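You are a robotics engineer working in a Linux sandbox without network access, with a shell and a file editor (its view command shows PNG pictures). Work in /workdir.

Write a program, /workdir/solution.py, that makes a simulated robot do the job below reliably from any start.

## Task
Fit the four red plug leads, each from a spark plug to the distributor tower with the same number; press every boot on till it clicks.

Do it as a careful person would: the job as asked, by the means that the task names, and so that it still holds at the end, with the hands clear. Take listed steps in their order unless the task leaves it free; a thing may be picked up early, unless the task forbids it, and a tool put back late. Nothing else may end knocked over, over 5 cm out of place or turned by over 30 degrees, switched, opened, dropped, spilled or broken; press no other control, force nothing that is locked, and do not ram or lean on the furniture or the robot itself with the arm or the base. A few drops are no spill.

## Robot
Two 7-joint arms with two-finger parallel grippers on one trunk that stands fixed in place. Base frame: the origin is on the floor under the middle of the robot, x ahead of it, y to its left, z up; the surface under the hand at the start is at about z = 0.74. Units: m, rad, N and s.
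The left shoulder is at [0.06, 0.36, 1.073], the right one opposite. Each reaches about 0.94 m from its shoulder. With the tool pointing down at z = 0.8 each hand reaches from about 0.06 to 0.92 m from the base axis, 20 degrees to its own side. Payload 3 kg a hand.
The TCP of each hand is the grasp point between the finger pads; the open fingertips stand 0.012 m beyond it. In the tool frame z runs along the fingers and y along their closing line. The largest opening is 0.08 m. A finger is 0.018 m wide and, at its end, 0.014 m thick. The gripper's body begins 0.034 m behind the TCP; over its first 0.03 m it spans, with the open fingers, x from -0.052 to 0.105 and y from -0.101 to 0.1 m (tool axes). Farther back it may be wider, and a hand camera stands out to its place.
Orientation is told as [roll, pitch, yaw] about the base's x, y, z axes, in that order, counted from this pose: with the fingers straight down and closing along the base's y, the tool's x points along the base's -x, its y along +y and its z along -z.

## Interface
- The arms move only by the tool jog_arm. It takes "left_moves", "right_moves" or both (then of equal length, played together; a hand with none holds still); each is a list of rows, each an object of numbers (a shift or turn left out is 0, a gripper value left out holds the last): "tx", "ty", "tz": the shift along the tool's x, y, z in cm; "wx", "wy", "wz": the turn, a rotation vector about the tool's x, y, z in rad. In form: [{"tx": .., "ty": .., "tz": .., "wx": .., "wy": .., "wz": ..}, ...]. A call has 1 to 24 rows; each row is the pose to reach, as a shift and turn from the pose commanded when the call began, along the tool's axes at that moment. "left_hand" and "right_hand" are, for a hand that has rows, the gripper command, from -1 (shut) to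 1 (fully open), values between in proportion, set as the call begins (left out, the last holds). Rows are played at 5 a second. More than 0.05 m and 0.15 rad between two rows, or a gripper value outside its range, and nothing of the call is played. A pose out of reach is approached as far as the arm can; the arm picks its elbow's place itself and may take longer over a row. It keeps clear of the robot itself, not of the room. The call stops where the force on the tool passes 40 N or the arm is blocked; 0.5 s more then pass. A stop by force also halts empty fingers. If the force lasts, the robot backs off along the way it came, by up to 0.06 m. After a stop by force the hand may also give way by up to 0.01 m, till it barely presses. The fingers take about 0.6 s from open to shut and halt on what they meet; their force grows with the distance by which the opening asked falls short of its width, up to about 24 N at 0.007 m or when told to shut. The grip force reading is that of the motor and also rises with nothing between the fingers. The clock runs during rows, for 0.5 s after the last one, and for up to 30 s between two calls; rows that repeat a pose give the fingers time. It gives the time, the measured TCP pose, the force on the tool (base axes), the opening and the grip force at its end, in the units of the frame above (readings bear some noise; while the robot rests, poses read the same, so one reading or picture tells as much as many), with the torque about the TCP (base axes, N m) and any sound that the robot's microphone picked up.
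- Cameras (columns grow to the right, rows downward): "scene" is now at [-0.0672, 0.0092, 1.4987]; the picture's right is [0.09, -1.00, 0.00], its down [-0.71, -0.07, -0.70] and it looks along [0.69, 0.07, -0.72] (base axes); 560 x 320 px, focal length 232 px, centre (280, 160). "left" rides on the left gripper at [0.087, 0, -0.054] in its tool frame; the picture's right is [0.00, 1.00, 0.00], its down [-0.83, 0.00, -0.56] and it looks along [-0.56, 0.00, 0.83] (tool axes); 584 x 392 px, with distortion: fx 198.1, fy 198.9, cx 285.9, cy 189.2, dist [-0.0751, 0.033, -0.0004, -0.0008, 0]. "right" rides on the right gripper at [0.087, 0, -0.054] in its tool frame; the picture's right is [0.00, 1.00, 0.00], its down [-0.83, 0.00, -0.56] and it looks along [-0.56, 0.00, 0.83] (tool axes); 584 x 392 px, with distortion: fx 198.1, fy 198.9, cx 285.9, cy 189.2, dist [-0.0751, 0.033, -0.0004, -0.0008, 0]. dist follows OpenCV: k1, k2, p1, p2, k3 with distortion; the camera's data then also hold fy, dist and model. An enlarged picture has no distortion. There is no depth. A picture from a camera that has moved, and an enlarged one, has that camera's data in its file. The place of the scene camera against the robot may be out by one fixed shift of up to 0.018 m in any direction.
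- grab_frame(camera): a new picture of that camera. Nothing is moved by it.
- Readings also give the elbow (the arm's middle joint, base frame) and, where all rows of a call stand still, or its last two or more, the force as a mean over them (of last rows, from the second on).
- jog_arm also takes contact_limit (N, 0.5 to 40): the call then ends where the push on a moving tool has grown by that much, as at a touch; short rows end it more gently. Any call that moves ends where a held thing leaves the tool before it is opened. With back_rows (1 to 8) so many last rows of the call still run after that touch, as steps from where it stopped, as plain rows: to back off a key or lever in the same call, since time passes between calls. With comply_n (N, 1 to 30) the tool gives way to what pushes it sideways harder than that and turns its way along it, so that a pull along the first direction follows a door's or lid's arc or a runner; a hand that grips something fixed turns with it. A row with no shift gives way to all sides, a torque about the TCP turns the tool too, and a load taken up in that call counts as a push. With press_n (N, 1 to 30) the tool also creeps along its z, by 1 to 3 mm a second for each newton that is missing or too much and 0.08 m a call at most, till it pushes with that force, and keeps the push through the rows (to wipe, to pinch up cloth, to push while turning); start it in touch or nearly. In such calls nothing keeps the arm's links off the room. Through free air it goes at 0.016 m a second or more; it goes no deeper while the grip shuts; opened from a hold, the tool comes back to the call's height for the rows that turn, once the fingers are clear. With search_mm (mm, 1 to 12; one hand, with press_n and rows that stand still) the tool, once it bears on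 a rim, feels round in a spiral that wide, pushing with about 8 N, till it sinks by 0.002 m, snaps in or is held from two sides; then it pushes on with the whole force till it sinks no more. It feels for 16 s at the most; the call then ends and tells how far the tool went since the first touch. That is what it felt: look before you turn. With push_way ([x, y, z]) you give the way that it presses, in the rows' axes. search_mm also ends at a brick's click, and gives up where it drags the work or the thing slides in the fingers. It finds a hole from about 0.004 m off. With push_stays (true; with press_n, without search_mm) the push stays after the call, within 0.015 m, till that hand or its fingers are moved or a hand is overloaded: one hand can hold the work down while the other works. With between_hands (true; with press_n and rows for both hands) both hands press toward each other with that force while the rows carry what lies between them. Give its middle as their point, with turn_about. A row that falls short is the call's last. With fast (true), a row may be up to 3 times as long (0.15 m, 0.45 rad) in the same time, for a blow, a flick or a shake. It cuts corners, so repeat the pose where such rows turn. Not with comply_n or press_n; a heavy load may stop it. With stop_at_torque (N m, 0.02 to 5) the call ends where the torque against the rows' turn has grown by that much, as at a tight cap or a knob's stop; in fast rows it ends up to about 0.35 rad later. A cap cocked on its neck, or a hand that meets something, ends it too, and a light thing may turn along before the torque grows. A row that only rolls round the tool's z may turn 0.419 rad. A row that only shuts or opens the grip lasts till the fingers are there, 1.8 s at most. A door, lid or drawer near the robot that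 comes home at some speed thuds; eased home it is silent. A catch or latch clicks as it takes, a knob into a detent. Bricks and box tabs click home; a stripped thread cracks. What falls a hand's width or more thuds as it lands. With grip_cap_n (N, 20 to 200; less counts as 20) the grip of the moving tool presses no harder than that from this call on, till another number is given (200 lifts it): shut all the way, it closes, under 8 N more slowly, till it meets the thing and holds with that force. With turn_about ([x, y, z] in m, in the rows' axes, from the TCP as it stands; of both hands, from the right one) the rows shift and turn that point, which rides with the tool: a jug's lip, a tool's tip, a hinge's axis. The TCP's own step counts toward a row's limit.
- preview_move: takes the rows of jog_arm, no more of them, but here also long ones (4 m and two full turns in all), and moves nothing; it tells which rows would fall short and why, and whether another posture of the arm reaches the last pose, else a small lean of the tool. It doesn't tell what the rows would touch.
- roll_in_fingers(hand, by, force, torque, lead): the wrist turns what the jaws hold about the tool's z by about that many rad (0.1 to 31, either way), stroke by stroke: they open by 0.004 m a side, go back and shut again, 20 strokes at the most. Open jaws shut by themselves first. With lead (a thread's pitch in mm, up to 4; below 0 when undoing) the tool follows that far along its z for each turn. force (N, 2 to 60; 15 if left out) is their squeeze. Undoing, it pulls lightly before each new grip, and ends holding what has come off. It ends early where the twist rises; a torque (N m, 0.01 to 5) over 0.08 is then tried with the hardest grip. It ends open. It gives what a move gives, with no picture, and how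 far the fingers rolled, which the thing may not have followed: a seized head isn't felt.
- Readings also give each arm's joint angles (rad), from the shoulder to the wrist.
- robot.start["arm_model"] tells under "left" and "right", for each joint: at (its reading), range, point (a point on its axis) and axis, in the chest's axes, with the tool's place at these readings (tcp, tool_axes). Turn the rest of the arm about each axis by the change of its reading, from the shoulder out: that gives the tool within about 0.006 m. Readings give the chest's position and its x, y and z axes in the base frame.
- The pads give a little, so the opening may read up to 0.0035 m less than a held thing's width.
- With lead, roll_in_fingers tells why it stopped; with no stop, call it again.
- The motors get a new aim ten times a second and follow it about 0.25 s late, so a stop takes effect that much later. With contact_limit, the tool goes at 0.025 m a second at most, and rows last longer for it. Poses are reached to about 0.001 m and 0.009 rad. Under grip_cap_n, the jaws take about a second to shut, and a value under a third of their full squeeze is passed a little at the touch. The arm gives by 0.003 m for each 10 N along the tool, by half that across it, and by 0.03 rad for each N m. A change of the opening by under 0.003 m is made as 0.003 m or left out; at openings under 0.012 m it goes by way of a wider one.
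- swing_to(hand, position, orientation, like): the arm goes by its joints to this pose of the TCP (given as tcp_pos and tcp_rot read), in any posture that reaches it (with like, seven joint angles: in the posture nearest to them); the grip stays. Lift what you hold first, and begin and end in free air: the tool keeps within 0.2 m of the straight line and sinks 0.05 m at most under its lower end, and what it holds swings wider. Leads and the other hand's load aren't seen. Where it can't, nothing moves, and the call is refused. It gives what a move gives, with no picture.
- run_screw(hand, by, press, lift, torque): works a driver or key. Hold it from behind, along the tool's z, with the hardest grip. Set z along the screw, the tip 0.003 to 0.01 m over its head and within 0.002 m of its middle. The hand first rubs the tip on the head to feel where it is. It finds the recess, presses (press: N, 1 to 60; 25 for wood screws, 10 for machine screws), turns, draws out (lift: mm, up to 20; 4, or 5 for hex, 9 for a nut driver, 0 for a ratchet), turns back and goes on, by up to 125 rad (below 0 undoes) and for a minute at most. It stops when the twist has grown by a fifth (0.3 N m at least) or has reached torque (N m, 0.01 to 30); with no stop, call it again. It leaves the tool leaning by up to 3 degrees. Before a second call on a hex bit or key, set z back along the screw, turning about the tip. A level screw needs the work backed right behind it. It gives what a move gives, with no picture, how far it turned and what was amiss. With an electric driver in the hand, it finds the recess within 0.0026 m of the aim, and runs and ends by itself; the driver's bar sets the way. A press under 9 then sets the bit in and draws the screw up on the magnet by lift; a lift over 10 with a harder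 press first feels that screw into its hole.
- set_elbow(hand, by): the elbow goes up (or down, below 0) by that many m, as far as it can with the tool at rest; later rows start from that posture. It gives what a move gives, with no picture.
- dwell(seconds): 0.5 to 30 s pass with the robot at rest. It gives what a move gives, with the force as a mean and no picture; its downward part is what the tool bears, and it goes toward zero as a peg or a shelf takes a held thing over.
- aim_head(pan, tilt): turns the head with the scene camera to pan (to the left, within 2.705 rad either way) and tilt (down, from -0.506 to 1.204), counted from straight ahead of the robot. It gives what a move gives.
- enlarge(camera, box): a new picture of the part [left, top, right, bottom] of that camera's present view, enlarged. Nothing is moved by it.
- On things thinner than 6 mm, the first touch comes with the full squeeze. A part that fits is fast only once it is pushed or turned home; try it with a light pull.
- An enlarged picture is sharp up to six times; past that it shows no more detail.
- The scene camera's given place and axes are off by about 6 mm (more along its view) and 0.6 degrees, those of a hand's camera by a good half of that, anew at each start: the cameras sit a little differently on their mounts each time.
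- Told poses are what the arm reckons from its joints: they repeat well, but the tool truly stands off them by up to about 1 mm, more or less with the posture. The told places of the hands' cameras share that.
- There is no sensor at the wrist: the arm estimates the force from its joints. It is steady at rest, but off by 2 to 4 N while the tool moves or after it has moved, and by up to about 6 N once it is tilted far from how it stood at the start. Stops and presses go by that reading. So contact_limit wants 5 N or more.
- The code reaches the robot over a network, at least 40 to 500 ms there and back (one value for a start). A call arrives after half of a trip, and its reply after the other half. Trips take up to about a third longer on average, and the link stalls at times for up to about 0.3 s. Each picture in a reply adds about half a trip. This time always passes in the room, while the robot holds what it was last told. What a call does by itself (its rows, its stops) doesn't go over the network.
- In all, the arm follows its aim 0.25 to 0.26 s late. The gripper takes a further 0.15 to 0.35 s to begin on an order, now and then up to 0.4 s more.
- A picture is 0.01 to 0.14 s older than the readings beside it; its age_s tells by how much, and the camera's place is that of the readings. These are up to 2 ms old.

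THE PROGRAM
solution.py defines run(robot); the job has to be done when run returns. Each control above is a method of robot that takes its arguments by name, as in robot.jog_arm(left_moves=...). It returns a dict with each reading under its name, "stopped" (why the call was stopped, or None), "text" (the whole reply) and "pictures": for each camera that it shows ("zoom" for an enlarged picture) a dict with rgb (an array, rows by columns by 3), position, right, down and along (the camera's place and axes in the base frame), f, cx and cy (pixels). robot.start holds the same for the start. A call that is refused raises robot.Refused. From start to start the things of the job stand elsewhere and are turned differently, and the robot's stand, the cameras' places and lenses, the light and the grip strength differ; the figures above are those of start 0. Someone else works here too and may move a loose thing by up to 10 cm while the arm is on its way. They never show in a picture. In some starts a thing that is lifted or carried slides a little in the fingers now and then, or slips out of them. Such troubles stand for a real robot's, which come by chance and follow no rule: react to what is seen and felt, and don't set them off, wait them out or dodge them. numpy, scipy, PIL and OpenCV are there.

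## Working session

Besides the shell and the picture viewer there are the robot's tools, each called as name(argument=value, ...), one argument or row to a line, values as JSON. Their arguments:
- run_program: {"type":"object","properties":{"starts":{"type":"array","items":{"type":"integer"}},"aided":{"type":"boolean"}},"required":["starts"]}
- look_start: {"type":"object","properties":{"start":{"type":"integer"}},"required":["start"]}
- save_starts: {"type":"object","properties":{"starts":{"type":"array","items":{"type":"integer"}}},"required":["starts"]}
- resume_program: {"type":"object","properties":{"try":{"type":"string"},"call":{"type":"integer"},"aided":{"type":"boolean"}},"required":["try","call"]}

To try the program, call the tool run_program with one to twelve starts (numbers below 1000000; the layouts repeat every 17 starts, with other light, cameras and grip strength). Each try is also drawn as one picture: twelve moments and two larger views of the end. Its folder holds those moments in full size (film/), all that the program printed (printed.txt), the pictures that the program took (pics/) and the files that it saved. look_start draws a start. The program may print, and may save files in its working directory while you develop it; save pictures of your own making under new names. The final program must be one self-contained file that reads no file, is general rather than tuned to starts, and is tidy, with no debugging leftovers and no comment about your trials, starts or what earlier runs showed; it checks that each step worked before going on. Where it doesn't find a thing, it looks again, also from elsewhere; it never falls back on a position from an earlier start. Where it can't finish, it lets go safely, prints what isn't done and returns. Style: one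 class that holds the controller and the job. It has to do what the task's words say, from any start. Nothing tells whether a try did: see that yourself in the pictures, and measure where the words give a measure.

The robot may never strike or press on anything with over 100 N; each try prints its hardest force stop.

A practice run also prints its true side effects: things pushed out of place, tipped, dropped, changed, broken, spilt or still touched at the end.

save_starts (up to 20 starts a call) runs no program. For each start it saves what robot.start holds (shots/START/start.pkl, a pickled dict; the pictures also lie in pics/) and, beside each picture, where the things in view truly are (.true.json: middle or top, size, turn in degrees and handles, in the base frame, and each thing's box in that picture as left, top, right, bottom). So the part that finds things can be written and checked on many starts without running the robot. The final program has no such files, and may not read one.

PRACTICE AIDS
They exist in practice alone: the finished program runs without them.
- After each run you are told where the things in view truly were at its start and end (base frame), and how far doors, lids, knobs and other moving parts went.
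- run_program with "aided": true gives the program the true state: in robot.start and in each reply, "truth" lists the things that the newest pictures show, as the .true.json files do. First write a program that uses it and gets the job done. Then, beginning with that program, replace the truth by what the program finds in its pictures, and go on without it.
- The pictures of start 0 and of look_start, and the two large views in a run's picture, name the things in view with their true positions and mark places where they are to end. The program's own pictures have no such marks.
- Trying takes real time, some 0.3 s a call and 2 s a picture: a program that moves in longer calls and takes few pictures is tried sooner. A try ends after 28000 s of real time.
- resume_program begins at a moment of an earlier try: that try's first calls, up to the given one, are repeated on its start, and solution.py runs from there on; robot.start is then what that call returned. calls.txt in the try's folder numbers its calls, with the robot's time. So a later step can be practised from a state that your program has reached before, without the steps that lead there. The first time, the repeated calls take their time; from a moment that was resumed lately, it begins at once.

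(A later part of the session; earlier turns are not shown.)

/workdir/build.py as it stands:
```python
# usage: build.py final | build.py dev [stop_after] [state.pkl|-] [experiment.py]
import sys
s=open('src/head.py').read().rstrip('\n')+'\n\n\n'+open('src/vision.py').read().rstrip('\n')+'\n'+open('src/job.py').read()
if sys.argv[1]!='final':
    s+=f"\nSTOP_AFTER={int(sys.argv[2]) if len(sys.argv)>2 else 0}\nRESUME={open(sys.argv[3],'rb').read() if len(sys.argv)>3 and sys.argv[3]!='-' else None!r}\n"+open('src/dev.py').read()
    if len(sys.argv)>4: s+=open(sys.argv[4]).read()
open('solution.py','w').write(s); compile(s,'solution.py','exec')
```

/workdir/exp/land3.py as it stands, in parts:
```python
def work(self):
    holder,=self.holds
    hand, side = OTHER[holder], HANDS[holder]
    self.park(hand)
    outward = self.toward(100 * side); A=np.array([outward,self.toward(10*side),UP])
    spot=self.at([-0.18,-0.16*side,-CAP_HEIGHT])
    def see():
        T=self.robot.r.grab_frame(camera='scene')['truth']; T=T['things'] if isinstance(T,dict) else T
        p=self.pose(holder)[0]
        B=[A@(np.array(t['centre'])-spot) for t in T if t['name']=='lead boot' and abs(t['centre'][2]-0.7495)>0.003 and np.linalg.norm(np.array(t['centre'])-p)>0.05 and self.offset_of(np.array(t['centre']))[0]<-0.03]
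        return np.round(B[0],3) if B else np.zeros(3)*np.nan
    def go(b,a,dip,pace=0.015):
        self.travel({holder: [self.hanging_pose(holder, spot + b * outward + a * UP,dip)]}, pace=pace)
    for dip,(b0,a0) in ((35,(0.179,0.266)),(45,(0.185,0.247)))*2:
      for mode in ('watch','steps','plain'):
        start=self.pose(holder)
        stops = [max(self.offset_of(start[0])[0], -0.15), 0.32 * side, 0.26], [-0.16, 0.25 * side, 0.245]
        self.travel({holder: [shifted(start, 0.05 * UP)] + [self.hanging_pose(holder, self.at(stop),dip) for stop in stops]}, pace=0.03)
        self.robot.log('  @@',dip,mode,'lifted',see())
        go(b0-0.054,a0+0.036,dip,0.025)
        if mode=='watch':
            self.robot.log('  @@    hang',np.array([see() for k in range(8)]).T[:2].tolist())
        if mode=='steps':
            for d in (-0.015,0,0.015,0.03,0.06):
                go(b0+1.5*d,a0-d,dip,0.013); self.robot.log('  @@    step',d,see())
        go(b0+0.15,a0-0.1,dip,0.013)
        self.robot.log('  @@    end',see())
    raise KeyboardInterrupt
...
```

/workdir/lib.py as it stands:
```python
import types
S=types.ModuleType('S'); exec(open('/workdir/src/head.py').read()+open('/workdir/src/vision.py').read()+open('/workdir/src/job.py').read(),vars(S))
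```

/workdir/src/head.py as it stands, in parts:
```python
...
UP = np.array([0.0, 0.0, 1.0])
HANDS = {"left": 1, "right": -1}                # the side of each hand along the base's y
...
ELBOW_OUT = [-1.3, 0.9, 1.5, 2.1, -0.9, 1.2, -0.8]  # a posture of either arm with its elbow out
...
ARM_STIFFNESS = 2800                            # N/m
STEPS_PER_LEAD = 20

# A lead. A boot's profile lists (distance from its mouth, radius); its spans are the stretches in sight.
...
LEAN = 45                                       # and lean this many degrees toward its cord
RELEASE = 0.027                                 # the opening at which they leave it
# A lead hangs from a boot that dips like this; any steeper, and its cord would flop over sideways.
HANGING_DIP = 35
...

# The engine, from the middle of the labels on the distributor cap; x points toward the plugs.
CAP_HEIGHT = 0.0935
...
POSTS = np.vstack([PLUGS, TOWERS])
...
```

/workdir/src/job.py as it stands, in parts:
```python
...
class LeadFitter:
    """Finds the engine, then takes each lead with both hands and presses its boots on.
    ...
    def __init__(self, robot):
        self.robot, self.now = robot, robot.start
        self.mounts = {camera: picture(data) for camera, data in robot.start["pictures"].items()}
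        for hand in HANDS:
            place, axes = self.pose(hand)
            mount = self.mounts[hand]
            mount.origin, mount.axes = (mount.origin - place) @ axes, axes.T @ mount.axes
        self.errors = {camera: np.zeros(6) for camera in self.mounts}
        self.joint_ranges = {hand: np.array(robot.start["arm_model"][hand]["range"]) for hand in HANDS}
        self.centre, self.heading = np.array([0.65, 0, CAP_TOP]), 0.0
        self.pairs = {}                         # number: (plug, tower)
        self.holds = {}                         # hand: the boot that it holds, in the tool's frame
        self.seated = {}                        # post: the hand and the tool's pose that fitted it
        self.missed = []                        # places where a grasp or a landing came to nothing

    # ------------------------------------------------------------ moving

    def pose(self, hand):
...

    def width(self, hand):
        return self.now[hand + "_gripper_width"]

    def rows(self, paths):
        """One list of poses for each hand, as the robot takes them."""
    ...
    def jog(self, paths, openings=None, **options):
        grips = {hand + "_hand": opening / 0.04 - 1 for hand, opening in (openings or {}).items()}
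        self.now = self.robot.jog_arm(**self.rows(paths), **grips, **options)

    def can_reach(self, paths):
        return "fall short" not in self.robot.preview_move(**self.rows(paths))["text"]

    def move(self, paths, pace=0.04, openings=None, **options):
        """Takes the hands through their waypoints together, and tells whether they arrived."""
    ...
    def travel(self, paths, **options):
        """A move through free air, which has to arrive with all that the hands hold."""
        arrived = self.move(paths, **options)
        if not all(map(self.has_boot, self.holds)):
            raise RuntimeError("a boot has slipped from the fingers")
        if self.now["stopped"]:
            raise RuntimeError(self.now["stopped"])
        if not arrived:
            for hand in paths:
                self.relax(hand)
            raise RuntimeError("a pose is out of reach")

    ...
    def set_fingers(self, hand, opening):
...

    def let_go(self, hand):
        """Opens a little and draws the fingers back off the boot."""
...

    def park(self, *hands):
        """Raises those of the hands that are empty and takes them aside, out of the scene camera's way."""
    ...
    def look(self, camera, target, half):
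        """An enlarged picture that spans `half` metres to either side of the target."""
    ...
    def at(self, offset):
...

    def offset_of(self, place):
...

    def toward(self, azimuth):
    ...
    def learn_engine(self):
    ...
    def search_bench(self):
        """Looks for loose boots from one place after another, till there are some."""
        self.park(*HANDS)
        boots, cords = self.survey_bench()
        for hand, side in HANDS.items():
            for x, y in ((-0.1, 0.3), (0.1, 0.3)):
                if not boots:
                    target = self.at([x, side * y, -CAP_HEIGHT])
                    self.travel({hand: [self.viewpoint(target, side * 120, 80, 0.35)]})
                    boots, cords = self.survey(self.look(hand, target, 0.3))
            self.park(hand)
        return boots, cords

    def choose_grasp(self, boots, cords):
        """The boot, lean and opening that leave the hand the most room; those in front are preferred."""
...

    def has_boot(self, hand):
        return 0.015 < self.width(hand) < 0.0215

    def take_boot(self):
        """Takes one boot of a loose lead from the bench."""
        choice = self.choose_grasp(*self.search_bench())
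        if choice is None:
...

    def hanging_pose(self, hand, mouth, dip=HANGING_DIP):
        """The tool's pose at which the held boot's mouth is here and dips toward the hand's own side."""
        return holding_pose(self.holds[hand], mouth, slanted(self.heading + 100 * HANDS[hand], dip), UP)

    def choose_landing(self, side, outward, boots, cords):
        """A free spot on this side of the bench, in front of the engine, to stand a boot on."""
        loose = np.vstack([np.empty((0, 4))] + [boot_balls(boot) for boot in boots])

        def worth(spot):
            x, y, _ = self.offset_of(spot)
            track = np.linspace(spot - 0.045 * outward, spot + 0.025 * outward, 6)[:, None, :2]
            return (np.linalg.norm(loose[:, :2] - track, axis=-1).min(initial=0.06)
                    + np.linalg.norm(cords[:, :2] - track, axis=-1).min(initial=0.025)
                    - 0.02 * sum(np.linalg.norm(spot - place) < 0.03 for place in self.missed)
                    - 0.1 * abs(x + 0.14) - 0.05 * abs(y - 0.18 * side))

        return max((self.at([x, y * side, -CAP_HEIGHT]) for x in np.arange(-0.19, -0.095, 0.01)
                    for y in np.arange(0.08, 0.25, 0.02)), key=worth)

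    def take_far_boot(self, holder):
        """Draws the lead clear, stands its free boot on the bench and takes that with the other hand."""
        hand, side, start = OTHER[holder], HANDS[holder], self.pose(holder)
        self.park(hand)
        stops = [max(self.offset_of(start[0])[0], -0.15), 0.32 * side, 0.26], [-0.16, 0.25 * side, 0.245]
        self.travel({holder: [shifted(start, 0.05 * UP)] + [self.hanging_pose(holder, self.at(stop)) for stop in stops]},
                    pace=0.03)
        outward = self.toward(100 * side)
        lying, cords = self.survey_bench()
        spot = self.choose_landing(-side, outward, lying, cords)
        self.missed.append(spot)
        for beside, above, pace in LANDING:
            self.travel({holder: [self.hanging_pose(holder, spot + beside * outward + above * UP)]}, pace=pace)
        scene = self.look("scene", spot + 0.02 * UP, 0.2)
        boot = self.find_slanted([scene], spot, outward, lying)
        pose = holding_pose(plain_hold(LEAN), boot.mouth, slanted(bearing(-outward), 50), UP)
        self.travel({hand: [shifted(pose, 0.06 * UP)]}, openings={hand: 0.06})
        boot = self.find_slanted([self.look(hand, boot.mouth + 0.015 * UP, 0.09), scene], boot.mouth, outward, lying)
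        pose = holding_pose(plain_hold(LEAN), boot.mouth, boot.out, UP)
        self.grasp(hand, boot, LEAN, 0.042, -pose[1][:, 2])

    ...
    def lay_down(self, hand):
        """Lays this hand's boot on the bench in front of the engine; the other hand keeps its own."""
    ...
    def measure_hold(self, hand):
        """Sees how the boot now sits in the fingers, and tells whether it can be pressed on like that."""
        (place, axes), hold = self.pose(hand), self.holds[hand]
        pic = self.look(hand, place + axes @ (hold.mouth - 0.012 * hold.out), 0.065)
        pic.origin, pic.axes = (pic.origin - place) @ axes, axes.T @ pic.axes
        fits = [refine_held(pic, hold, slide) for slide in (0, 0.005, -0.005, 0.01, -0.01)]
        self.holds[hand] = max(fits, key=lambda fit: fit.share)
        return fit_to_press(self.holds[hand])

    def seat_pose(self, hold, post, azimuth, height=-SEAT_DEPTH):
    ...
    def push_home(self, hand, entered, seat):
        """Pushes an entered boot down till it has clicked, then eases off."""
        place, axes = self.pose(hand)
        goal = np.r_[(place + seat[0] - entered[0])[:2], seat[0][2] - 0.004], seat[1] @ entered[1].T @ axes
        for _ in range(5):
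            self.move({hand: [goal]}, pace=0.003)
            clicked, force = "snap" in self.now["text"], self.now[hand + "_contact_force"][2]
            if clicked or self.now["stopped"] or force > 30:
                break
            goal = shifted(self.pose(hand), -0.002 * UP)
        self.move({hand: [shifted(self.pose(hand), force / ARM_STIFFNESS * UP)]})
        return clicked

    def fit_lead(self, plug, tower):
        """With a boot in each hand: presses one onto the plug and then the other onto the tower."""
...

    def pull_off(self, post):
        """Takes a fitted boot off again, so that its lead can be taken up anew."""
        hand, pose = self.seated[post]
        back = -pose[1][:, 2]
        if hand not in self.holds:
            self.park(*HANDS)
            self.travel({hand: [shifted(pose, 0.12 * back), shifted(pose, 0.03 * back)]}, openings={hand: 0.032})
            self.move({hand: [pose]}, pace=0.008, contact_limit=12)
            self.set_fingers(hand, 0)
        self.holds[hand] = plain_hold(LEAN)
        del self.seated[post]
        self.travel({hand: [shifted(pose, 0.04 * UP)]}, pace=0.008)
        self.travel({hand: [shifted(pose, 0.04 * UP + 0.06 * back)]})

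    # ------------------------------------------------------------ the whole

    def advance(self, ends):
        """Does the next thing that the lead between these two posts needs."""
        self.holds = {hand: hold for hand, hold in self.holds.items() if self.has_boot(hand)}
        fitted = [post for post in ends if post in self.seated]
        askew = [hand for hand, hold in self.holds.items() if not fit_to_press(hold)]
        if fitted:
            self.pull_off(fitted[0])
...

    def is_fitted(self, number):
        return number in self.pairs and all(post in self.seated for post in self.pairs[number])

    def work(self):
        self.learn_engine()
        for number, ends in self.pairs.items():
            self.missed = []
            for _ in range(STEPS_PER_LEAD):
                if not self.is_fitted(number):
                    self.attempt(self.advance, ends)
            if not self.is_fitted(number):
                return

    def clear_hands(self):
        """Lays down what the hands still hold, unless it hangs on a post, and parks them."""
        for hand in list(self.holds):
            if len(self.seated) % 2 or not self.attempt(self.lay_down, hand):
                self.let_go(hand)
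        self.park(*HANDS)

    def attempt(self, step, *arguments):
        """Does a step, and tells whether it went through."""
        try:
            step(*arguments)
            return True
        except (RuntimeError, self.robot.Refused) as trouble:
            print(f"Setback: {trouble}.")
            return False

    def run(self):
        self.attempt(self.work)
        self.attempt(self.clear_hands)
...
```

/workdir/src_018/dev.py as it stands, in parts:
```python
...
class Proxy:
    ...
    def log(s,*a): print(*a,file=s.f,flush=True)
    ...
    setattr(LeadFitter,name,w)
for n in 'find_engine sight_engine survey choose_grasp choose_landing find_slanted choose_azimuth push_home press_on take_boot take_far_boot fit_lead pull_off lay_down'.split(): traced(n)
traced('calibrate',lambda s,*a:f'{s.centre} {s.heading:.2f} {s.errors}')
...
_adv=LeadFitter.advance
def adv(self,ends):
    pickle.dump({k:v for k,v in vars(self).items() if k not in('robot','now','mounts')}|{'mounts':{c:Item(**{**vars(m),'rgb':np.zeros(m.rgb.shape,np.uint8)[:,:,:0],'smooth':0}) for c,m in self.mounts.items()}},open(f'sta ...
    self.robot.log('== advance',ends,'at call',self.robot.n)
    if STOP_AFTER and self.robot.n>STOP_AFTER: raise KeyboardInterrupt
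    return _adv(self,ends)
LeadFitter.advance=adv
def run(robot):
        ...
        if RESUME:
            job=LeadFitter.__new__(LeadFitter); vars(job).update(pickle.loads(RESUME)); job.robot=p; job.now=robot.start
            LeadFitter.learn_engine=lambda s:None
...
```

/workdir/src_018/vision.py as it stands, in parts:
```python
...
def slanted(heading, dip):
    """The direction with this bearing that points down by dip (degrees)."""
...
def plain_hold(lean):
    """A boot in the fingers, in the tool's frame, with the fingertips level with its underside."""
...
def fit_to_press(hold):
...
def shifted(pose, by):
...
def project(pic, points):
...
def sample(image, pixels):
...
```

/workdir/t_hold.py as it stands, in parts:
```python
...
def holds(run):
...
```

resume_program(
  try="018_start102",
  call=20,
  aided=true,
)

```text
start 102: the program ran to its end; ended at 241 s after 132 calls; force stops 0; side effects: ht0 a is still touched; picture: runs/025_start102/film.png
truly, at the start (base frame, m): plug lead middle [0.461, 0.014, 0.745]; lead boot middle [0.436, 0.199, 0.749], turned 8.0 degrees; lead boot middle [0.486, -0.172, 0.749], turned -173.0 degrees; plug lead middle [0.619, 0.106, 0.745]; lead boot middle [0.62, 0.293, 0.749], turned 2.0 degrees; lead boot middle [0.619, -0.081, 0.749], turned 179.0 degrees; plug lead middle [0.547, 0.013, 0.745]; lead boot middle [0.549, 0.2, 0.749], turned 0.0 degrees; lead boot middle [0.544, -0.174, 0.749], turned 178.0 degrees; plug lead middle [0.637, 0.014, 0.749]; lead boot middle [0.633, 0.201, 0.75], turned -169.0 degrees; lead boot middle [0.642, -0.174, 0.749], turned 1.0 degrees; red tape gun middle [0.602, 0.424, 0.769], turned 10.0 degrees; sold label middle [0.808, 0.36, 0.815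], turned -90.0 degrees
truly, at the end (base frame, m): plug lead middle [0.454, 0.029, 0.877]; lead boot middle [0.426, 0.184, 0.905], turned -74.0 degrees; lead boot middle [0.479, -0.114, 0.763], turned -86.0 degrees; plug lead middle [0.619, 0.106, 0.745]; lead boot middle [0.62, 0.293, 0.749], turned 2.0 degrees; lead boot middle [0.619, -0.081, 0.749], turned 179.0 degrees; plug lead middle [0.553, 0.014, 0.745]; lead boot middle [0.549, 0.201, 0.75], turned -2.0 degrees; lead boot middle [0.572, -0.172, 0.75], turned -170.0 degrees; plug lead middle [0.637, 0.014, 0.749]; lead boot middle [0.633, 0.201, 0.75], turned -169.0 degrees; lead boot middle [0.642, -0.174, 0.749], turned 1.0 degrees; caliper pad middle [0.615, -0.495, 0.78], turned -90.0 degrees; caliper pad middle [0.567, -0.495, 0.78], turned -90.0 degrees; pad shim middle [0.665, -0.495, 0.786], turned -90.0 degrees; pad shim middle [0.707, -0.495, 0.786], turned -90.0 degrees
```

```bash
cd /workdir && grep -e @@ -e Error runs/025*/log.txt
```

```text
  @@ 35 watch lifted [0.183 0.084 0.114]
  @@    hang [[-0.079, -0.057, -0.077, -0.071, -0.071, -0.071, -0.071, -0.071], [-0.002, 0.01, 0.003, 0.003, 0.003, 0.003, 0.003, 0.003]]
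  @@    end [ 0.15  -0.068 -0.064]
  @@ 35 steps lifted [0.186 0.068 0.113]
  @@    step -0.015 [-0.073  0.003  0.062]
  @@    step 0 [-0.026  0.003  0.036]
  @@    step 0.015 [-0.006  0.025  0.025]
  @@    step 0.03 [nan nan nan]
  @@    step 0.06 [ 0.039 -0.081  0.005]
  @@    end [ 0.121 -0.071 -0.052]
  @@ 35 plain lifted [0.194 0.063 0.11 ]
  @@    end [0.006 0.004 0.023]
  @@ 45 watch lifted [0.234 0.068 0.113]
  @@    hang [[-0.057, -0.075, -0.051, -0.081, -0.056, -0.066, -0.066, -0.066], [-0.01, 0.017, -0.0, 0.002, 0.009, 0.004, 0.004, 0.004]]
  @@    end [ 0.125 -0.069 -0.051]
  @@ 45 steps lifted [0.21  0.059 0.121]
  @@    step -0.015 [-0.042  0.004  0.048]
  @@    step 0 [-0.015  0.004  0.033]
  @@    step 0.015 [0.005 0.005 0.025]
  @@    step 0.03 [-0.007  0.014  0.025]
  @@    step 0.06 [-0.001  0.005  0.025]
  @@    end [0.017 0.003 0.023]
  @@ 45 plain lifted [0.218 0.069 0.116]
  @@    end [ 0.11  -0.07  -0.044]
  @@ 35 watch lifted [0.213 0.055 0.102]
  @@    hang [[-0.056, -0.08, -0.067, -0.071, -0.071, -0.071, -0.071, -0.071], [-0.006, 0.007, 0.003, 0.003, 0.003, 0.003, 0.003, 0.003]]
  @@    end [ 0.008 -0.02   0.023]
  @@ 35 steps lifted [0.22  0.09  0.097]
  @@    step -0.015 [-0.035  0.005  0.044]
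  @@    step 0 [-0.003  0.003  0.024]
  @@    step 0.015 [-0.01   0.033  0.025]
  @@    step 0.03 [ 0.005 -0.055  0.025]
  @@    step 0.06 [ 0.007 -0.053  0.026]
  @@    end [ 0.016 -0.047  0.024]
  @@ 35 plain lifted [0.25  0.112 0.088]
  @@    end [ 0.004 -0.001  0.023]
  @@ 45 watch lifted [0.25  0.083 0.106]
  @@    hang [[-0.049, -0.07, -0.04, -0.084, -0.043, -0.081, -0.042, -0.078], [0.007, 0.001, 0.002, 0.002, -0.002, 0.005, -0.002, 0.004]]
  @@    end [0.016 0.    0.023]
  @@ 45 steps lifted [0.249 0.095 0.105]
  @@    step -0.015 [-0.068  0.002  0.06 ]
  @@    step 0 [-0.015  0.013  0.03 ]
  @@    step 0.015 [-0.005  0.019  0.025]
  @@    step 0.03 [-0.004  0.018  0.025]
  @@    step 0.06 [0.001 0.016 0.025]
  @@    end [0.016 0.013 0.023]
  @@ 45 plain lifted [0.245 0.084 0.106]
  @@    end [0.016 0.    0.023]
```

```bash
cd /workdir && python3 - <<'EOF'
s=open('exp/land3.py').read()
a=s.index("    for dip,(b0,a0) in")
s=s[:a]+'''    for dip,(b0,a0) in ((35,(0.179,0.266)),(45,(0.185,0.247)),(20,(0.174,0.296)))*4:
      for pace,(ob,oa),(eb,ea) in ((0.048,(0,0.025),(0.15,-0.1)),(0.03,(-0.03,0.03),(0.16,-0.1))):
        start=self.pose(holder)
        self.travel({holder: [shifted(start, 0.05 * UP),self.hanging_pose(holder, spot+0.33*outward+(a0+0.08)*UP,dip)]}, pace=0.03)
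        go(b0+ob,a0+oa,dip,0.02); self.robot.dwell(seconds=1)
        go(b0+eb,a0+ea,dip,pace)
        self.robot.log('  @@',dip,pace,'end',see())
    raise KeyboardInterrupt
LeadFitter.work=work
'''
open('exp/land4.py','w').write(s)
EOF
python3 build.py dev 0 runs/018_start102/state020.pkl exp/land4.py
```

```text
(no output)
```

resume_program(
  try="018_start102",
  call=20,
  aided=true,
)

```text
start 102: the program ran to its end; ended at 273 s after 120 calls; force stops 0; side effects: ht0 a is still touched; picture: runs/026_start102/film.png
truly, at the start (base frame, m): plug lead middle [0.461, 0.014, 0.745]; lead boot middle [0.436, 0.199, 0.749], turned 8.0 degrees; lead boot middle [0.486, -0.172, 0.749], turned -173.0 degrees; plug lead middle [0.619, 0.106, 0.745]; lead boot middle [0.62, 0.293, 0.749], turned 2.0 degrees; lead boot middle [0.619, -0.081, 0.749], turned 179.0 degrees; plug lead middle [0.547, 0.013, 0.745]; lead boot middle [0.549, 0.2, 0.749], turned 0.0 degrees; lead boot middle [0.544, -0.174, 0.749], turned 178.0 degrees; plug lead middle [0.637, 0.014, 0.749]; lead boot middle [0.633, 0.201, 0.75], turned -169.0 degrees; lead boot middle [0.642, -0.174, 0.749], turned 1.0 degrees; red tape gun middle [0.602, 0.424, 0.769], turned 10.0 degrees; sold label middle [0.808, 0.36, 0.815], turned -90.0 degrees
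truly, at the end (base frame, m): plug lead middle [0.457, 0.017, 0.886]; lead boot middle [0.429, 0.176, 0.944], turned -68.0 degrees; lead boot middle [0.502, -0.114, 0.764], turned -88.0 degrees; plug lead middle [0.619, 0.106, 0.745]; lead boot middle [0.62, 0.293, 0.749], turned 2.0 degrees; lead boot middle [0.619, -0.081, 0.749], turned 179.0 degrees; plug lead middle [0.55, 0.013, 0.745]; lead boot middle [0.549, 0.2, 0.75], turned -4.0 degrees; lead boot middle [0.556, -0.174, 0.75], turned -173.0 degrees; plug lead middle [0.637, 0.014, 0.749]; lead boot middle [0.633, 0.201, 0.75], turned -169.0 degrees; lead boot middle [0.642, -0.174, 0.749], turned 1.0 degrees; caliper pad middle [0.615, -0.495, 0.78], turned -90.0 degrees; caliper pad middle [0.567, -0.495, 0.78], turned -90.0 degrees; pad shim middle [0.665, -0.495, 0.786], turned -90.0 degrees; pad shim middle [0.707, -0.495, 0.786], turned -90.0 degrees
```

```bash
cd /workdir && grep -e @@ -e Error runs/026*/log.txt | sort -s -k2,3
```

```text
  @@ 20 0.03 end [ 0.012 -0.011  0.024]
  @@ 20 0.03 end [0.009 0.004 0.023]
  @@ 20 0.03 end [ 0.012 -0.01   0.024]
  @@ 20 0.03 end [0.012 0.023 0.024]
  @@ 20 0.048 end [ 0.017 -0.     0.025]
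  @@ 20 0.048 end [ 0.013 -0.011  0.025]
  @@ 20 0.048 end [ 0.012 -0.004  0.025]
  @@ 20 0.048 end [0.002 0.048 0.022]
  @@ 35 0.03 end [ 0.143 -0.069 -0.058]
  @@ 35 0.03 end [ 0.134 -0.068 -0.055]
  @@ 35 0.03 end [0.018 0.023 0.023]
  @@ 35 0.03 end [0.018 0.038 0.022]
  @@ 35 0.048 end [0.009 0.005 0.024]
  @@ 35 0.048 end [0.009 0.03  0.023]
  @@ 35 0.048 end [ 0.014 -0.006  0.024]
  @@ 35 0.048 end [ 0.136 -0.069 -0.064]
  @@ 45 0.03 end [ 0.138 -0.067 -0.054]
  @@ 45 0.03 end [ 0.027 -0.011  0.023]
  @@ 45 0.03 end [ 0.147 -0.067 -0.064]
  @@ 45 0.03 end [0.028 0.043 0.022]
  @@ 45 0.048 end [ 0.031 -0.008  0.025]
  @@ 45 0.048 end [ 0.024 -0.017  0.024]
  @@ 45 0.048 end [ 0.118 -0.078 -0.053]
  @@ 45 0.048 end [0.033 0.02  0.025]
```

```bash
cd /workdir && python3 - <<'EOF'
s=open('exp/land4.py').read()
s=s.replace("((35,(0.179,0.266)),(45,(0.185,0.247)),(20,(0.174,0.296)))*4","((20,(0.174,0.296)),(10,(0.168,0.312)),(0,(0.16,0.327)))*4")
s=s.replace("((0.048,(0,0.025),(0.15,-0.1)),(0.03,(-0.03,0.03),(0.16,-0.1)))","((0.04,(-0.01,0.03),(0.16,-0.11)),(0.02,(-0.03,0.03),(0.16,-0.11)))")
s=s.replace("[-0.18,-0.16*side","[-0.18,-0.22*side").replace("; self.robot.dwell(seconds=1)","")
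open('exp/land5.py','w').write(s)
EOF
python3 build.py dev 0 runs/018_start102/state020.pkl exp/land5.py
```

```text
(no output)
```

resume_program(
  try="018_start102",
  call=20,
  aided=true,
)

```text
start 102: the program ran to its end; ended at 94 s after 26 calls; force stops 0; side effects: none; picture: runs/027_start102/film.png
truly, at the start (base frame, m): plug lead middle [0.461, 0.014, 0.745]; lead boot middle [0.436, 0.199, 0.749], turned 8.0 degrees; lead boot middle [0.486, -0.172, 0.749], turned -173.0 degrees; plug lead middle [0.619, 0.106, 0.745]; lead boot middle [0.62, 0.293, 0.749], turned 2.0 degrees; lead boot middle [0.619, -0.081, 0.749], turned 179.0 degrees; plug lead middle [0.547, 0.013, 0.745]; lead boot middle [0.549, 0.2, 0.749], turned 0.0 degrees; lead boot middle [0.544, -0.174, 0.749], turned 178.0 degrees; plug lead middle [0.637, 0.014, 0.749]; lead boot middle [0.633, 0.201, 0.75], turned -169.0 degrees; lead boot middle [0.642, -0.174, 0.749], turned 1.0 degrees; red tape gun middle [0.602, 0.424, 0.769], turned 10.0 degrees; sold label middle [0.808, 0.36, 0.815], turned -90.0 degrees
truly, at the end (base frame, m): plug lead middle [0.426, -0.014, 0.747]; lead boot middle [0.427, 0.173, 0.75], turned -179.0 degrees; lead boot middle [0.434, -0.201, 0.75], turned 1.0 degrees; plug lead middle [0.619, 0.106, 0.745]; lead boot middle [0.62, 0.293, 0.749], turned 2.0 degrees; lead boot middle [0.619, -0.081, 0.749], turned 179.0 degrees; plug lead middle [0.547, 0.013, 0.745]; lead boot middle [0.549, 0.2, 0.749], turned 0.0 degrees; lead boot middle [0.544, -0.174, 0.749], turned 178.0 degrees; plug lead middle [0.637, 0.014, 0.749]; lead boot middle [0.633, 0.201, 0.75], turned -169.0 degrees; lead boot middle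 [0.642, -0.174, 0.749], turned 1.0 degrees; red tape gun middle [0.602, 0.424, 0.769], turned 10.0 degrees; sold label middle [0.808, 0.36, 0.815], turned -90.0 degrees; caliper pad middle [0.615, -0.495, 0.78], turned -90.0 degrees; caliper pad middle [0.567, -0.495, 0.78], turned -90.0 degrees
Setback: it found no way there; nothing moved.
Setback: a pose is out of reach.
Not fitted: leads [1, 2, 3, 4].
```

```bash
cd /workdir && grep -e @@ -e Error runs/027*/log.txt | sort -s -k2,3; tail -8 runs/027*/log.txt | cut -c1-200
```

```text
  @@ 10 0.02 end [ 0.013 -0.003  0.026]
  @@ 10 0.04 end [ 0.007 -0.023  0.024]
  @@ 20 0.02 end [ 0.026 -0.004  0.026]
  @@ 20 0.04 end [ 0.009 -0.001  0.025]
  !! lay_down RuntimeError('a pose is out of reach')
16 swing_to REFUSED it found no way there; nothing moved
17 L 84.5 24 [0.4555, -0.0445, 1.1096] [-0.003, 0.785, -1.398] F [0.4, -0.8, -2.2] w 0.018 q [0.3, 0.7, 1.0, 1.2, -0.8, 2.3, -0.2]  ['left hand out of reach, approached as far as the arm can: row 1 (r
18 L 85.6 1 [0.4555, -0.0445, 1.1096] [-0.003, 0.785, -1.398] F [0.5, -0.8, -2.2] w 0.018 q [0.3, 0.7, 1.0, 1.2, -0.8, 2.3, -0.2]  ['left hand out of reach, approached as far as the arm can: row 1 (ro
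19 L 87.7 0 [0.4555, -0.0444, 1.1099] [-0.003, 0.789, -1.4] F [0.8, -1.3, -3.2] w 0.018 q [0.2, 1.1, 1.6, 1.1, -1.2, 2.6, -0.0]  
  !! lay_down RuntimeError('a pose is out of reach')
20 L 89.2 2 [0.4552, -0.0444, 1.11] [-0.005, 0.787, -1.4] F [1.1, -0.8, -2.8] w 0.0269 q [0.2, 1.1, 1.6, 1.1, -1.2, 2.6, -0.0]  
21 L 90.7 3 [0.4586, -0.0678, 1.1332] [-0.007, 0.789, -1.4] F [0.3, -1.1, -2.5] w 0.0269 q [0.4, 1.1, 1.5, 0.9, -1.3, 2.6, -0.2]  ['left hand out of reach, approached as far as the arm can: row 3 (row
22 L 94.1 13 [0.6035, 0.3496, 0.9826] [0.004, -0.091, -1.4] F [-1.9, -0.5, -0.6] w 0.0269 q [-1.3, 1.4, 1.8, 2.1, -1.3, 1.6, -0.6]  
```

```bash
cd /workdir && cut -c1-330 runs/027*/log.txt | head -24
```

```text
1 L 46.0 14 [0.4295, 0.115, 1.1318] [-0.01, 0.438, -1.4] F [-0.2, -1.7, -1.0] w 0.018 q [-0.2, -0.2, 0.8, 2.1, -0.1, 1.6, -0.8]  
2 L 48.6 9 [0.4572, -0.0488, 1.081] [0.004, 0.433, -1.393] F [0.5, -2.4, -1.1] w 0.018 q [0.1, 0.5, 0.9, 1.6, -0.5, 1.7, -0.3]  
3 L 50.6 6 [0.4287, 0.1185, 0.941] [0.002, 0.435, -1.403] F [1.1, -0.9, -0.8] w 0.018 q [-0.2, 0.1, 0.9, 2.3, -0.4, 1.1, -0.5]  
  @@ 20 0.04 end [ 0.009 -0.001  0.025]
4 L 53.5 7 [0.4282, 0.114, 1.1323] [0.002, 0.433, -1.397] F [1.0, -1.5, -1.1] w 0.018 q [-0.2, -0.2, 0.9, 2.1, -0.1, 1.5, -0.8]  
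5 L 56.4 10 [0.4596, -0.0684, 1.0791] [-0.006, 0.436, -1.398] F [0.1, -1.1, -2.0] w 0.018 q [0.2, 0.5, 1.0, 1.5, -0.5, 1.8, -0.2]  
6 L 59.7 12 [0.4282, 0.1191, 0.9433] [0.004, 0.44, -1.395] F [2.7, -1.4, -1.8] w 0.018 q [-0.3, 0.1, 1.0, 2.3, -0.4, 1.1, -0.5]  
  @@ 20 0.02 end [ 0.026 -0.004  0.026]
7 L 62.8 8 [0.4286, 0.1125, 1.1437] [-0.003, 0.613, -1.402] F [0.2, -0.6, -3.3] w 0.018 q [-0.3, -0.1, 1.0, 1.9, -0.3, 1.7, -0.7]  
8 L 65.5 9 [0.4578, -0.0583, 1.0922] [0.005, 0.612, -1.395] F [1.2, 0.6, -2.6] w 0.018 q [0.2, 0.6, 1.0, 1.3, -0.7, 2.0, -0.2]  
9 L 67.5 6 [0.4294, 0.1105, 0.9538] [-0.004, 0.607, -1.403] F [1.1, -1.2, -1.1] w 0.018 q [-0.3, 0.3, 1.1, 2.2, -0.6, 1.4, -0.3]  
  @@ 10 0.04 end [ 0.007 -0.023  0.024]
10 L 70.3 7 [0.4286, 0.1114, 1.1436] [-0.005, 0.614, -1.397] F [0.7, 0.6, -2.9] w 0.018 q [-0.5, -0.2, 1.2, 1.9, -0.3, 1.7, -0.7]  
11 L 73.3 10 [0.4613, -0.0753, 1.0929] [0.004, 0.614, -1.396] F [1.1, -2.5, -2.6] w 0.018 q [0.3, 0.7, 1.0, 1.2, -0.7, 2.1, -0.2]  
12 L 76.5 12 [0.4293, 0.1091, 0.9533] [0.005, 0.607, -1.396] F [0.9, -1.3, -2.6] w 0.018 q [-0.4, 0.4, 1.2, 2.2, -0.7, 1.5, -0.2]  
  @@ 10 0.02 end [ 0.013 -0.003  0.026]
13 L 79.5 8 [0.4292, 0.1107, 1.1545] [-0.002, 0.785, -1.398] F [1.7, -0.7, -3.2] w 0.018 q [-0.5, 0.2, 1.4, 1.8, -0.5, 2.0, -0.5]  
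14 L 82.1 10 [0.4556, -0.0447, 1.1093] [-0.003, 0.785, -1.398] F [0.5, -0.7, -2.3] w 0.018 q [0.3, 0.8, 1.0, 1.2, -0.8, 2.3, -0.2]  ['left hand out of reach, approached as far as the arm can: row 9 (row 9: the arm would meet the other arm; short by 0.005 m and 0.0 rad)']
15 L 83.1 1 [0.4555, -0.0445, 1.1096] [-0.003, 0.785, -1.398] F [0.4, -0.8, -2.2] w 0.018 q [0.3, 0.7, 1.0, 1.2, -0.8, 2.3, -0.2]  ['left hand out of reach, approached as far as the arm can: row 1 (row 1: the arm would meet the other arm; short by 0.036 m and 0.0 rad)']
16 swing_to REFUSED it found no way there; nothing moved
17 L 84.5 24 [0.4555, -0.0445, 1.1096] [-0.003, 0.785, -1.398] F [0.4, -0.8, -2.2] w 0.018 q [0.3, 0.7, 1.0, 1.2, -0.8, 2.3, -0.2]  ['left hand out of reach, approached as far as the arm can: row 1 (row 1: the arm would meet the other arm; short by 0.024 m and 0.0 rad)']
18 L 85.6 1 [0.4555, -0.0445, 1.1096] [-0.003, 0.785, -1.398] F [0.5, -0.8, -2.2] w 0.018 q [0.3, 0.7, 1.0, 1.2, -0.8, 2.3, -0.2]  ['left hand out of reach, approached as far as the arm can: row 1 (row 1: the arm would meet the other arm; short by 0.036 m and 0.0 rad)']
19 L 87.7 0 [0.4555, -0.0444, 1.1099] [-0.003, 0.789, -1.4] F [0.8, -1.3, -3.2] w 0.018 q [0.2, 1.1, 1.6, 1.1, -1.2, 2.6, -0.0]  
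  !! lay_down RuntimeError('a pose is out of reach')
```

```bash
cd /workdir && python3 - <<'EOF'
s=open('exp/land3.py').read()
a=s.index("    for dip,(b0,a0) in")
s=s[:a].replace("[-0.18,-0.16*side","[-0.18,-0.2*side")+'''    P={'A':(0.03,[(0.15,0.335,15),(0.31,0.205,15),(0.33,0.15,45)]),
       'B':(0.02,[(0.14,0.335,15),(0.31,0.205,15),(0.335,0.15,40)]),
       'C':(0.04,[(0.16,0.335,15),(0.32,0.2,15),(0.335,0.16,35)])}
    for rep in range(6):
      for name,(pace,way) in P.items():
        start=self.pose(holder)
        self.travel({holder: [shifted(start, 0.05 * UP),self.hanging_pose(holder, self.at([-0.16,0.25*side,0.28]),15)]}, pace=0.03)
        go(*way[0],0.025)
        self.travel({holder: [self.hanging_pose(holder, spot + b * outward + a * UP,dip) for b,a,dip in way[1:]]}, pace=pace)
        self.robot.log('  @@',name,'end',see())
    raise KeyboardInterrupt
LeadFitter.work=work
'''
open('exp/land6.py','w').write(s)
EOF
python3 build.py dev 0 runs/018_start102/state020.pkl exp/land6.py
```

```text
(no output)
```

resume_program(
  try="018_start102",
  call=20,
  aided=true,
)

```text
start 102: the program ran to its end; ended at 226 s after 72 calls; force stops 0; side effects: ht0 a is still touched; picture: runs/028_start102/film.png
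truly, at the start (base frame, m): plug lead middle [0.461, 0.014, 0.745]; lead boot middle [0.436, 0.199, 0.749], turned 8.0 degrees; lead boot middle [0.486, -0.172, 0.749], turned -173.0 degrees; plug lead middle [0.619, 0.106, 0.745]; lead boot middle [0.62, 0.293, 0.749], turned 2.0 degrees; lead boot middle [0.619, -0.081, 0.749], turned 179.0 degrees; plug lead middle [0.547, 0.013, 0.745]; lead boot middle [0.549, 0.2, 0.749], turned 0.0 degrees; lead boot middle [0.544, -0.174, 0.749], turned 178.0 degrees; plug lead middle [0.637, 0.014, 0.749]; lead boot middle [0.633, 0.201, 0.75], turned -169.0 degrees; lead boot middle [0.642, -0.174, 0.749], turned 1.0 degrees; red tape gun middle [0.602, 0.424, 0.769], turned 10.0 degrees; sold label middle [0.808, 0.36, 0.815], turned -90.0 degrees
truly, at the end (base frame, m): plug lead middle [0.447, -0.02, 0.877]; lead boot middle [0.427, 0.14, 0.915], turned -73.0 degrees; lead boot middle [0.473, -0.162, 0.763], turned -102.0 degrees; plug lead middle [0.619, 0.106, 0.745]; lead boot middle [0.62, 0.293, 0.749], turned 2.0 degrees; lead boot middle [0.619, -0.081, 0.749], turned 179.0 degrees; plug lead middle [0.55, 0.013, 0.745]; lead boot middle [0.549, 0.2, 0.749], turned 0.0 degrees; lead boot middle [0.556, -0.174, 0.749], turned -177.0 degrees; plug lead middle [0.637, 0.014, 0.749]; lead boot middle [0.633, 0.201, 0.75], turned -169.0 degrees; lead boot middle [0.642, -0.174, 0.749], turned 1.0 degrees; caliper pad middle [0.615, -0.495, 0.78], turned -90.0 degrees; caliper pad middle [0.567, -0.495, 0.78], turned -90.0 degrees; pad shim middle [0.665, -0.495, 0.786], turned -90.0 degrees; pad shim middle [0.707, -0.495, 0.786], turned -90.0 degrees
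```

```bash
cd /workdir && grep -e @@ -e Error runs/028*/log.txt | sort -s -k2,2; tail -4 runs/028*/log.txt | cut -c1-200
```

```text
  @@ A end [ 0.023 -0.041  0.024]
  @@ A end [ 0.019 -0.038  0.024]
  @@ A end [0.019 0.014 0.023]
  @@ A end [ 0.016 -0.016  0.024]
  @@ A end [0.014 0.001 0.024]
  @@ A end [ 0.016 -0.03   0.023]
  @@ B end [ 0.012 -0.013  0.023]
  @@ B end [ 0.012 -0.011  0.023]
  @@ B end [ 0.011 -0.015  0.023]
  @@ B end [ 0.011 -0.024  0.023]
  @@ B end [ 0.008 -0.001  0.023]
  @@ B end [ 0.009 -0.007  0.023]
  @@ C end [0.016 0.012 0.024]
  @@ C end [0.011 0.008 0.023]
  @@ C end [ 0.01  -0.013  0.023]
  @@ C end [ 0.009 -0.015  0.023]
  @@ C end [ 0.008 -0.009  0.023]
  @@ C end [ 0.009 -0.007  0.023]
52 L 219.7 10 [0.506, 0.2583, 1.1264] [-0.001, 0.522, -1.398] F [0.6, -2.2, -2.4] w 0.018 q [-1.8, 0.2, 2.3, 2.1, -0.6, 1.6, -0.8]  
53 L 222.9 12 [0.4576, -0.0344, 1.0878] [-0.001, 0.522, -1.398] F [-0.2, 0.1, -2.2] w 0.018 q [-1.7, -0.4, 2.4, 1.6, -0.1, 1.7, -0.7]  
54 L 225.7 9 [0.4261, 0.1434, 0.9211] [0.002, 0.174, -1.402] F [-0.7, 0.2, -2.0] w 0.018 q [-1.7, 0.1, 2.2, 2.5, -0.3, 0.8, -0.6]  
  @@ C end [ 0.009 -0.007  0.023]
```

```bash
cd /workdir
python3 - <<'EOF'
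h=open('src/head.py').read()
a=h.index("# A lead hangs from"); b=h.index("# The engine, from")
h=h[:a]+'''# The held boot's way (beside, above, dip) that stands the free one on a spot. It dips little
# till the cord is taut, since a slack arch of cord would flop over sideways.
LANDING = ((0.15, 0.335, 15), (0.315, 0.2, 15), (0.335, 0.16, 35))

'''+h[b:]
open('src/head.py','w').write(h)
j=open('src/job.py').read()
def rep(a,b):
    global j
    assert j.count(a)==1,(j.count(a),a)
    j=j.replace(a,b)
rep("def hanging_pose(self, hand, mouth, dip=HANGING_DIP):","def hanging_pose(self, hand, mouth, dip):")
rep("slanted(self.heading + 100 * HANDS[hand], dip), UP)","slanted(self.heading + 90 * HANDS[hand], dip), UP)")
rep('''        stops = [max(self.offset_of(start[0])[0], -0.15), 0.32 * side, 0.26], [-0.16, 0.25 * side, 0.245]
        self.travel({holder: [shifted(start, 0.05 * UP)] + [self.hanging_pose(holder, self.at(stop)) for stop in stops]},
                    pace=0.03)
        outward = self.toward(100 * side)
''','''        stops = [max(self.offset_of(start[0])[0], -0.14), 0.32 * side, 0.27], [-0.14, 0.26 * side, 0.28]
        way = [self.hanging_pose(holder, self.at(stop), LANDING[0][2]) for stop in stops]
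        self.travel({holder: [shifted(start, 0.05 * UP)] + way}, pace=0.03)
        outward = self.toward(90 * side)
''')
rep('''        for beside, above, pace in LANDING:
            self.travel({holder: [self.hanging_pose(holder, spot + beside * outward + above * UP)]}, pace=pace)
''','''        way = [self.hanging_pose(holder, spot + beside * outward + above * UP, dip) for beside, above, dip in LANDING]
        self.travel({holder: way[:1]}, pace=0.025)
        self.travel({holder: way[1:]}, pace=0.03)
''')
rep("for y in np.arange(0.08, 0.25, 0.02)), key=worth)","for y in np.arange(0.08, 0.21, 0.02)), key=worth)")
rep('''        arrived = self.move(paths, **options)
''','''        starts = {hand: [self.pose(hand)] for hand in paths}
        arrived = self.move(paths, **options)
''')
rep('''        if not arrived:
            for hand in paths:
''','''        if not arrived:
            self.move(starts, pace=0.025)
            for hand in paths:
''')
open('src/job.py','w').write(j)
EOF
python3 pk.py 018 '## find_engine' 1 1 0:0 2>/dev/null; ls runs/018_start101/film runs/018_start101/pics | head -40; grep -n "enlarge" runs/018_start101/log.txt | tail -3
```

```text
0
runs/018_start101/film:
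00_0s.png
01_27s.png
02_47s.png
03_71s.png
04_96s.png
05_127s.png
06_151s.png
07_189s.png
08_238s.png
09_293s.png
10_345s.png
11_413s.png

runs/018_start101/pics:
000_left.json
000_left.png
000_right.json
000_right.png
000_scene.json
000_scene.png
001_zoom.json
001_zoom.png
002_zoom.json
002_zoom.png
007_zoom.json
007_zoom.png
010_zoom.json
010_zoom.png
014_zoom.json
014_zoom.png
016_zoom.json
016_zoom.png
019_zoom.json
019_zoom.png
021_zoom.json
021_zoom.png
028_zoom.json
028_zoom.png
036_zoom.json
322:210 enlarge {'camera': 'right', 'box': [164, 165, 405, 327]}
332:216 enlarge {'camera': 'left', 'box': [166, 162, 415, 330]}
345:226 enlarge {'camera': 'right', 'box': [162, 164, 405, 327]}
```

```bash
cd /workdir && python3 - <<'EOF'
h=open('src/head.py').read()
h=h.replace("STEPS_PER_LEAD = 20\n","MOST_STEPS, MOST_SETBACKS = 80, 8               # in all, and in a row\n")
open('src/head.py','w').write(h)
j=open('src/job.py').read()
def rep(a,b):
    global j
    assert j.count(a)==1,(j.count(a),a)
    j=j.replace(a,b)
rep('''        self.missed = []                        # places where a grasp or a landing came to nothing
''','''        self.missed = []                        # places where a grasp or a landing came to nothing
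        self.popped = False                     # a fitted boot was heard to come off
''')
rep('''        self.now = self.robot.jog_arm(**self.rows(paths), **grips, **options)
''','''        self.now = self.robot.jog_arm(**self.rows(paths), **grips, **options)
        self.popped |= self.heard("pop")

    def heard(self, sound):
        return any("heard" in line and sound in line for line in self.now["text"].splitlines())
''')
rep('''clicked, force = "snap" in self.now["text"], self.now''','''clicked, force = self.heard("snap"), self.now''')
rep('''        if not all(map(self.has_boot, self.holds)):
''','''        if any(map(self.is_empty, self.holds)):
''')
rep('''    def width(self, hand):
        return self.now[hand + "_gripper_width"]
''','''    def has_boot(self, hand):
        return 0.015 < self.now[hand + "_gripper_width"] < 0.0215

    def is_empty(self, hand):
        return self.now[hand + "_gripper_width"] < 0.003
''')
rep('''    def has_boot(self, hand):
        return 0.015 < self.width(hand) < 0.0215

''','')
rep('''        self.holds[hand] = max(fits, key=lambda fit: fit.share)
''','''        self.holds[hand] = max(fits, key=lambda fit: fit.share)
        self.holds[hand].share *= self.has_boot(hand)
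''')
rep('''            self.park(hand)

    def pull_off''','''            self.park(hand)
        self.missed = []

    def pull_off''')
rep('''        self.travel({hand: [shifted(pose, 0.04 * UP)]}, pace=0.008)
''','''        self.travel({hand: [shifted(pose, 0.04 * UP)]}, pace=0.008)
        self.popped = False
''')
a=j.index("    def advance(self"); b=j.index("    def clear_hands")
j=j[:a]+'''    def is_fitted(self, number):
        return number in self.pairs and all(post in self.seated for post in self.pairs[number])

    def advance(self):
        """Does the next thing that the first unfinished lead needs."""
        self.holds = {hand: hold for hand, hold in self.holds.items() if not self.is_empty(hand)}
        ends = next(ends for number, ends in self.pairs.items() if not self.is_fitted(number))
        fitted = [post for post in ends if post in self.seated]
        askew = [hand for hand, hold in self.holds.items() if not fit_to_press(hold)]
        if fitted:
            self.pull_off(fitted[0])
        elif not self.holds:
            self.take_boot()
        elif len(self.holds) == 1:
            self.take_far_boot(*self.holds)
        elif askew:
            self.lay_down(askew[0])
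        else:
            self.fit_lead(*ends)

    def work(self):
        self.learn_engine()
        setbacks = 0
        for _ in range(MOST_STEPS):
            setbacks = 0 if self.attempt(self.advance) else setbacks + 1
            if self.popped and self.seated and not self.holds:
                self.attempt(self.find_bare_post)
            if setbacks == MOST_SETBACKS or all(map(self.is_fitted, self.pairs)):
                return

'''+j[b:]
rep('''    # ------------------------------------------------------------ the whole
''','''    def find_bare_post(self):
        """Counts the fitted post that looks the least black as the one whose boot has come off."""
        self.park(*HANDS)
        pic = self.look("scene", self.at([0.05, 0, 0]), 0.16)

        def brightness(post):
            shank = self.at(POSTS[post]) - np.linspace(0.002, 0.012, 6)[:, None] * UP
            return np.median(sample(pic.smooth, project(pic, shank)).max(1))

        del self.seated[max(self.seated, key=brightness)]
        self.popped = False

    # ------------------------------------------------------------ the whole
''')
open('src/job.py','w').write(j)
d=open('src/dev.py').read()
d=d.replace("def adv(self,ends):","def adv(self):").replace("self.robot.log('== advance',ends,'at call',self.robot.n)","self.robot.log('== advance',list(self.seated),list(self.holds),'at call',self.robot.n)").replace("return _adv(self,ends)","return _adv(self)")
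d=d.replace("fit_lead pull_off lay_down'","fit_lead pull_off lay_down find_bare_post'").replace("job.robot=p; job.now=robot.start","job.robot=p; job.now=robot.start; job.popped=False")
open('src/dev.py','w').write(d)
EOF
grep -h "heard" runs/*/log.txt | grep -o "'[^']*heard[^']*'" | sed 's/[0-9.]\+/N/g' | sort | uniq -c; python3 build.py dev
```

```text
      1 'heard: pop'
     99 'heard: snap'
```

```bash
cd /workdir && python3 - <<'EOF'
j=open('src/job.py').read()
a=j.index("    def pull_off"); b=j.index("    def find_bare_post")
j=j[:a]+'''    def pull_off(self, post):
        """Takes a fitted boot off again, so that its lead can be taken up anew."""
        hand, pose = self.seated[post]
        back = -pose[1][:, 2]
        self.park(*HANDS)
        self.travel({hand: [shifted(pose, 0.12 * back), shifted(pose, 0.03 * back)]}, openings={hand: 0.032})
        self.move({hand: [pose]}, pace=0.008, contact_limit=12)
        self.set_fingers(hand, 0)
        self.move({hand: [shifted(pose, 0.04 * UP)]}, pace=0.008)
        if not (self.popped or self.has_boot(hand)):
            self.let_go(hand)
            raise RuntimeError("a boot did not come off")
        del self.seated[post]
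        self.holds[hand], self.popped = plain_hold(LEAN), False
        self.travel({hand: [shifted(pose, 0.04 * UP + 0.06 * back)]})

'''+j[b:]
open('src/job.py','w').write(j)
EOF
python3 build.py dev
```

```text
(no output)
```

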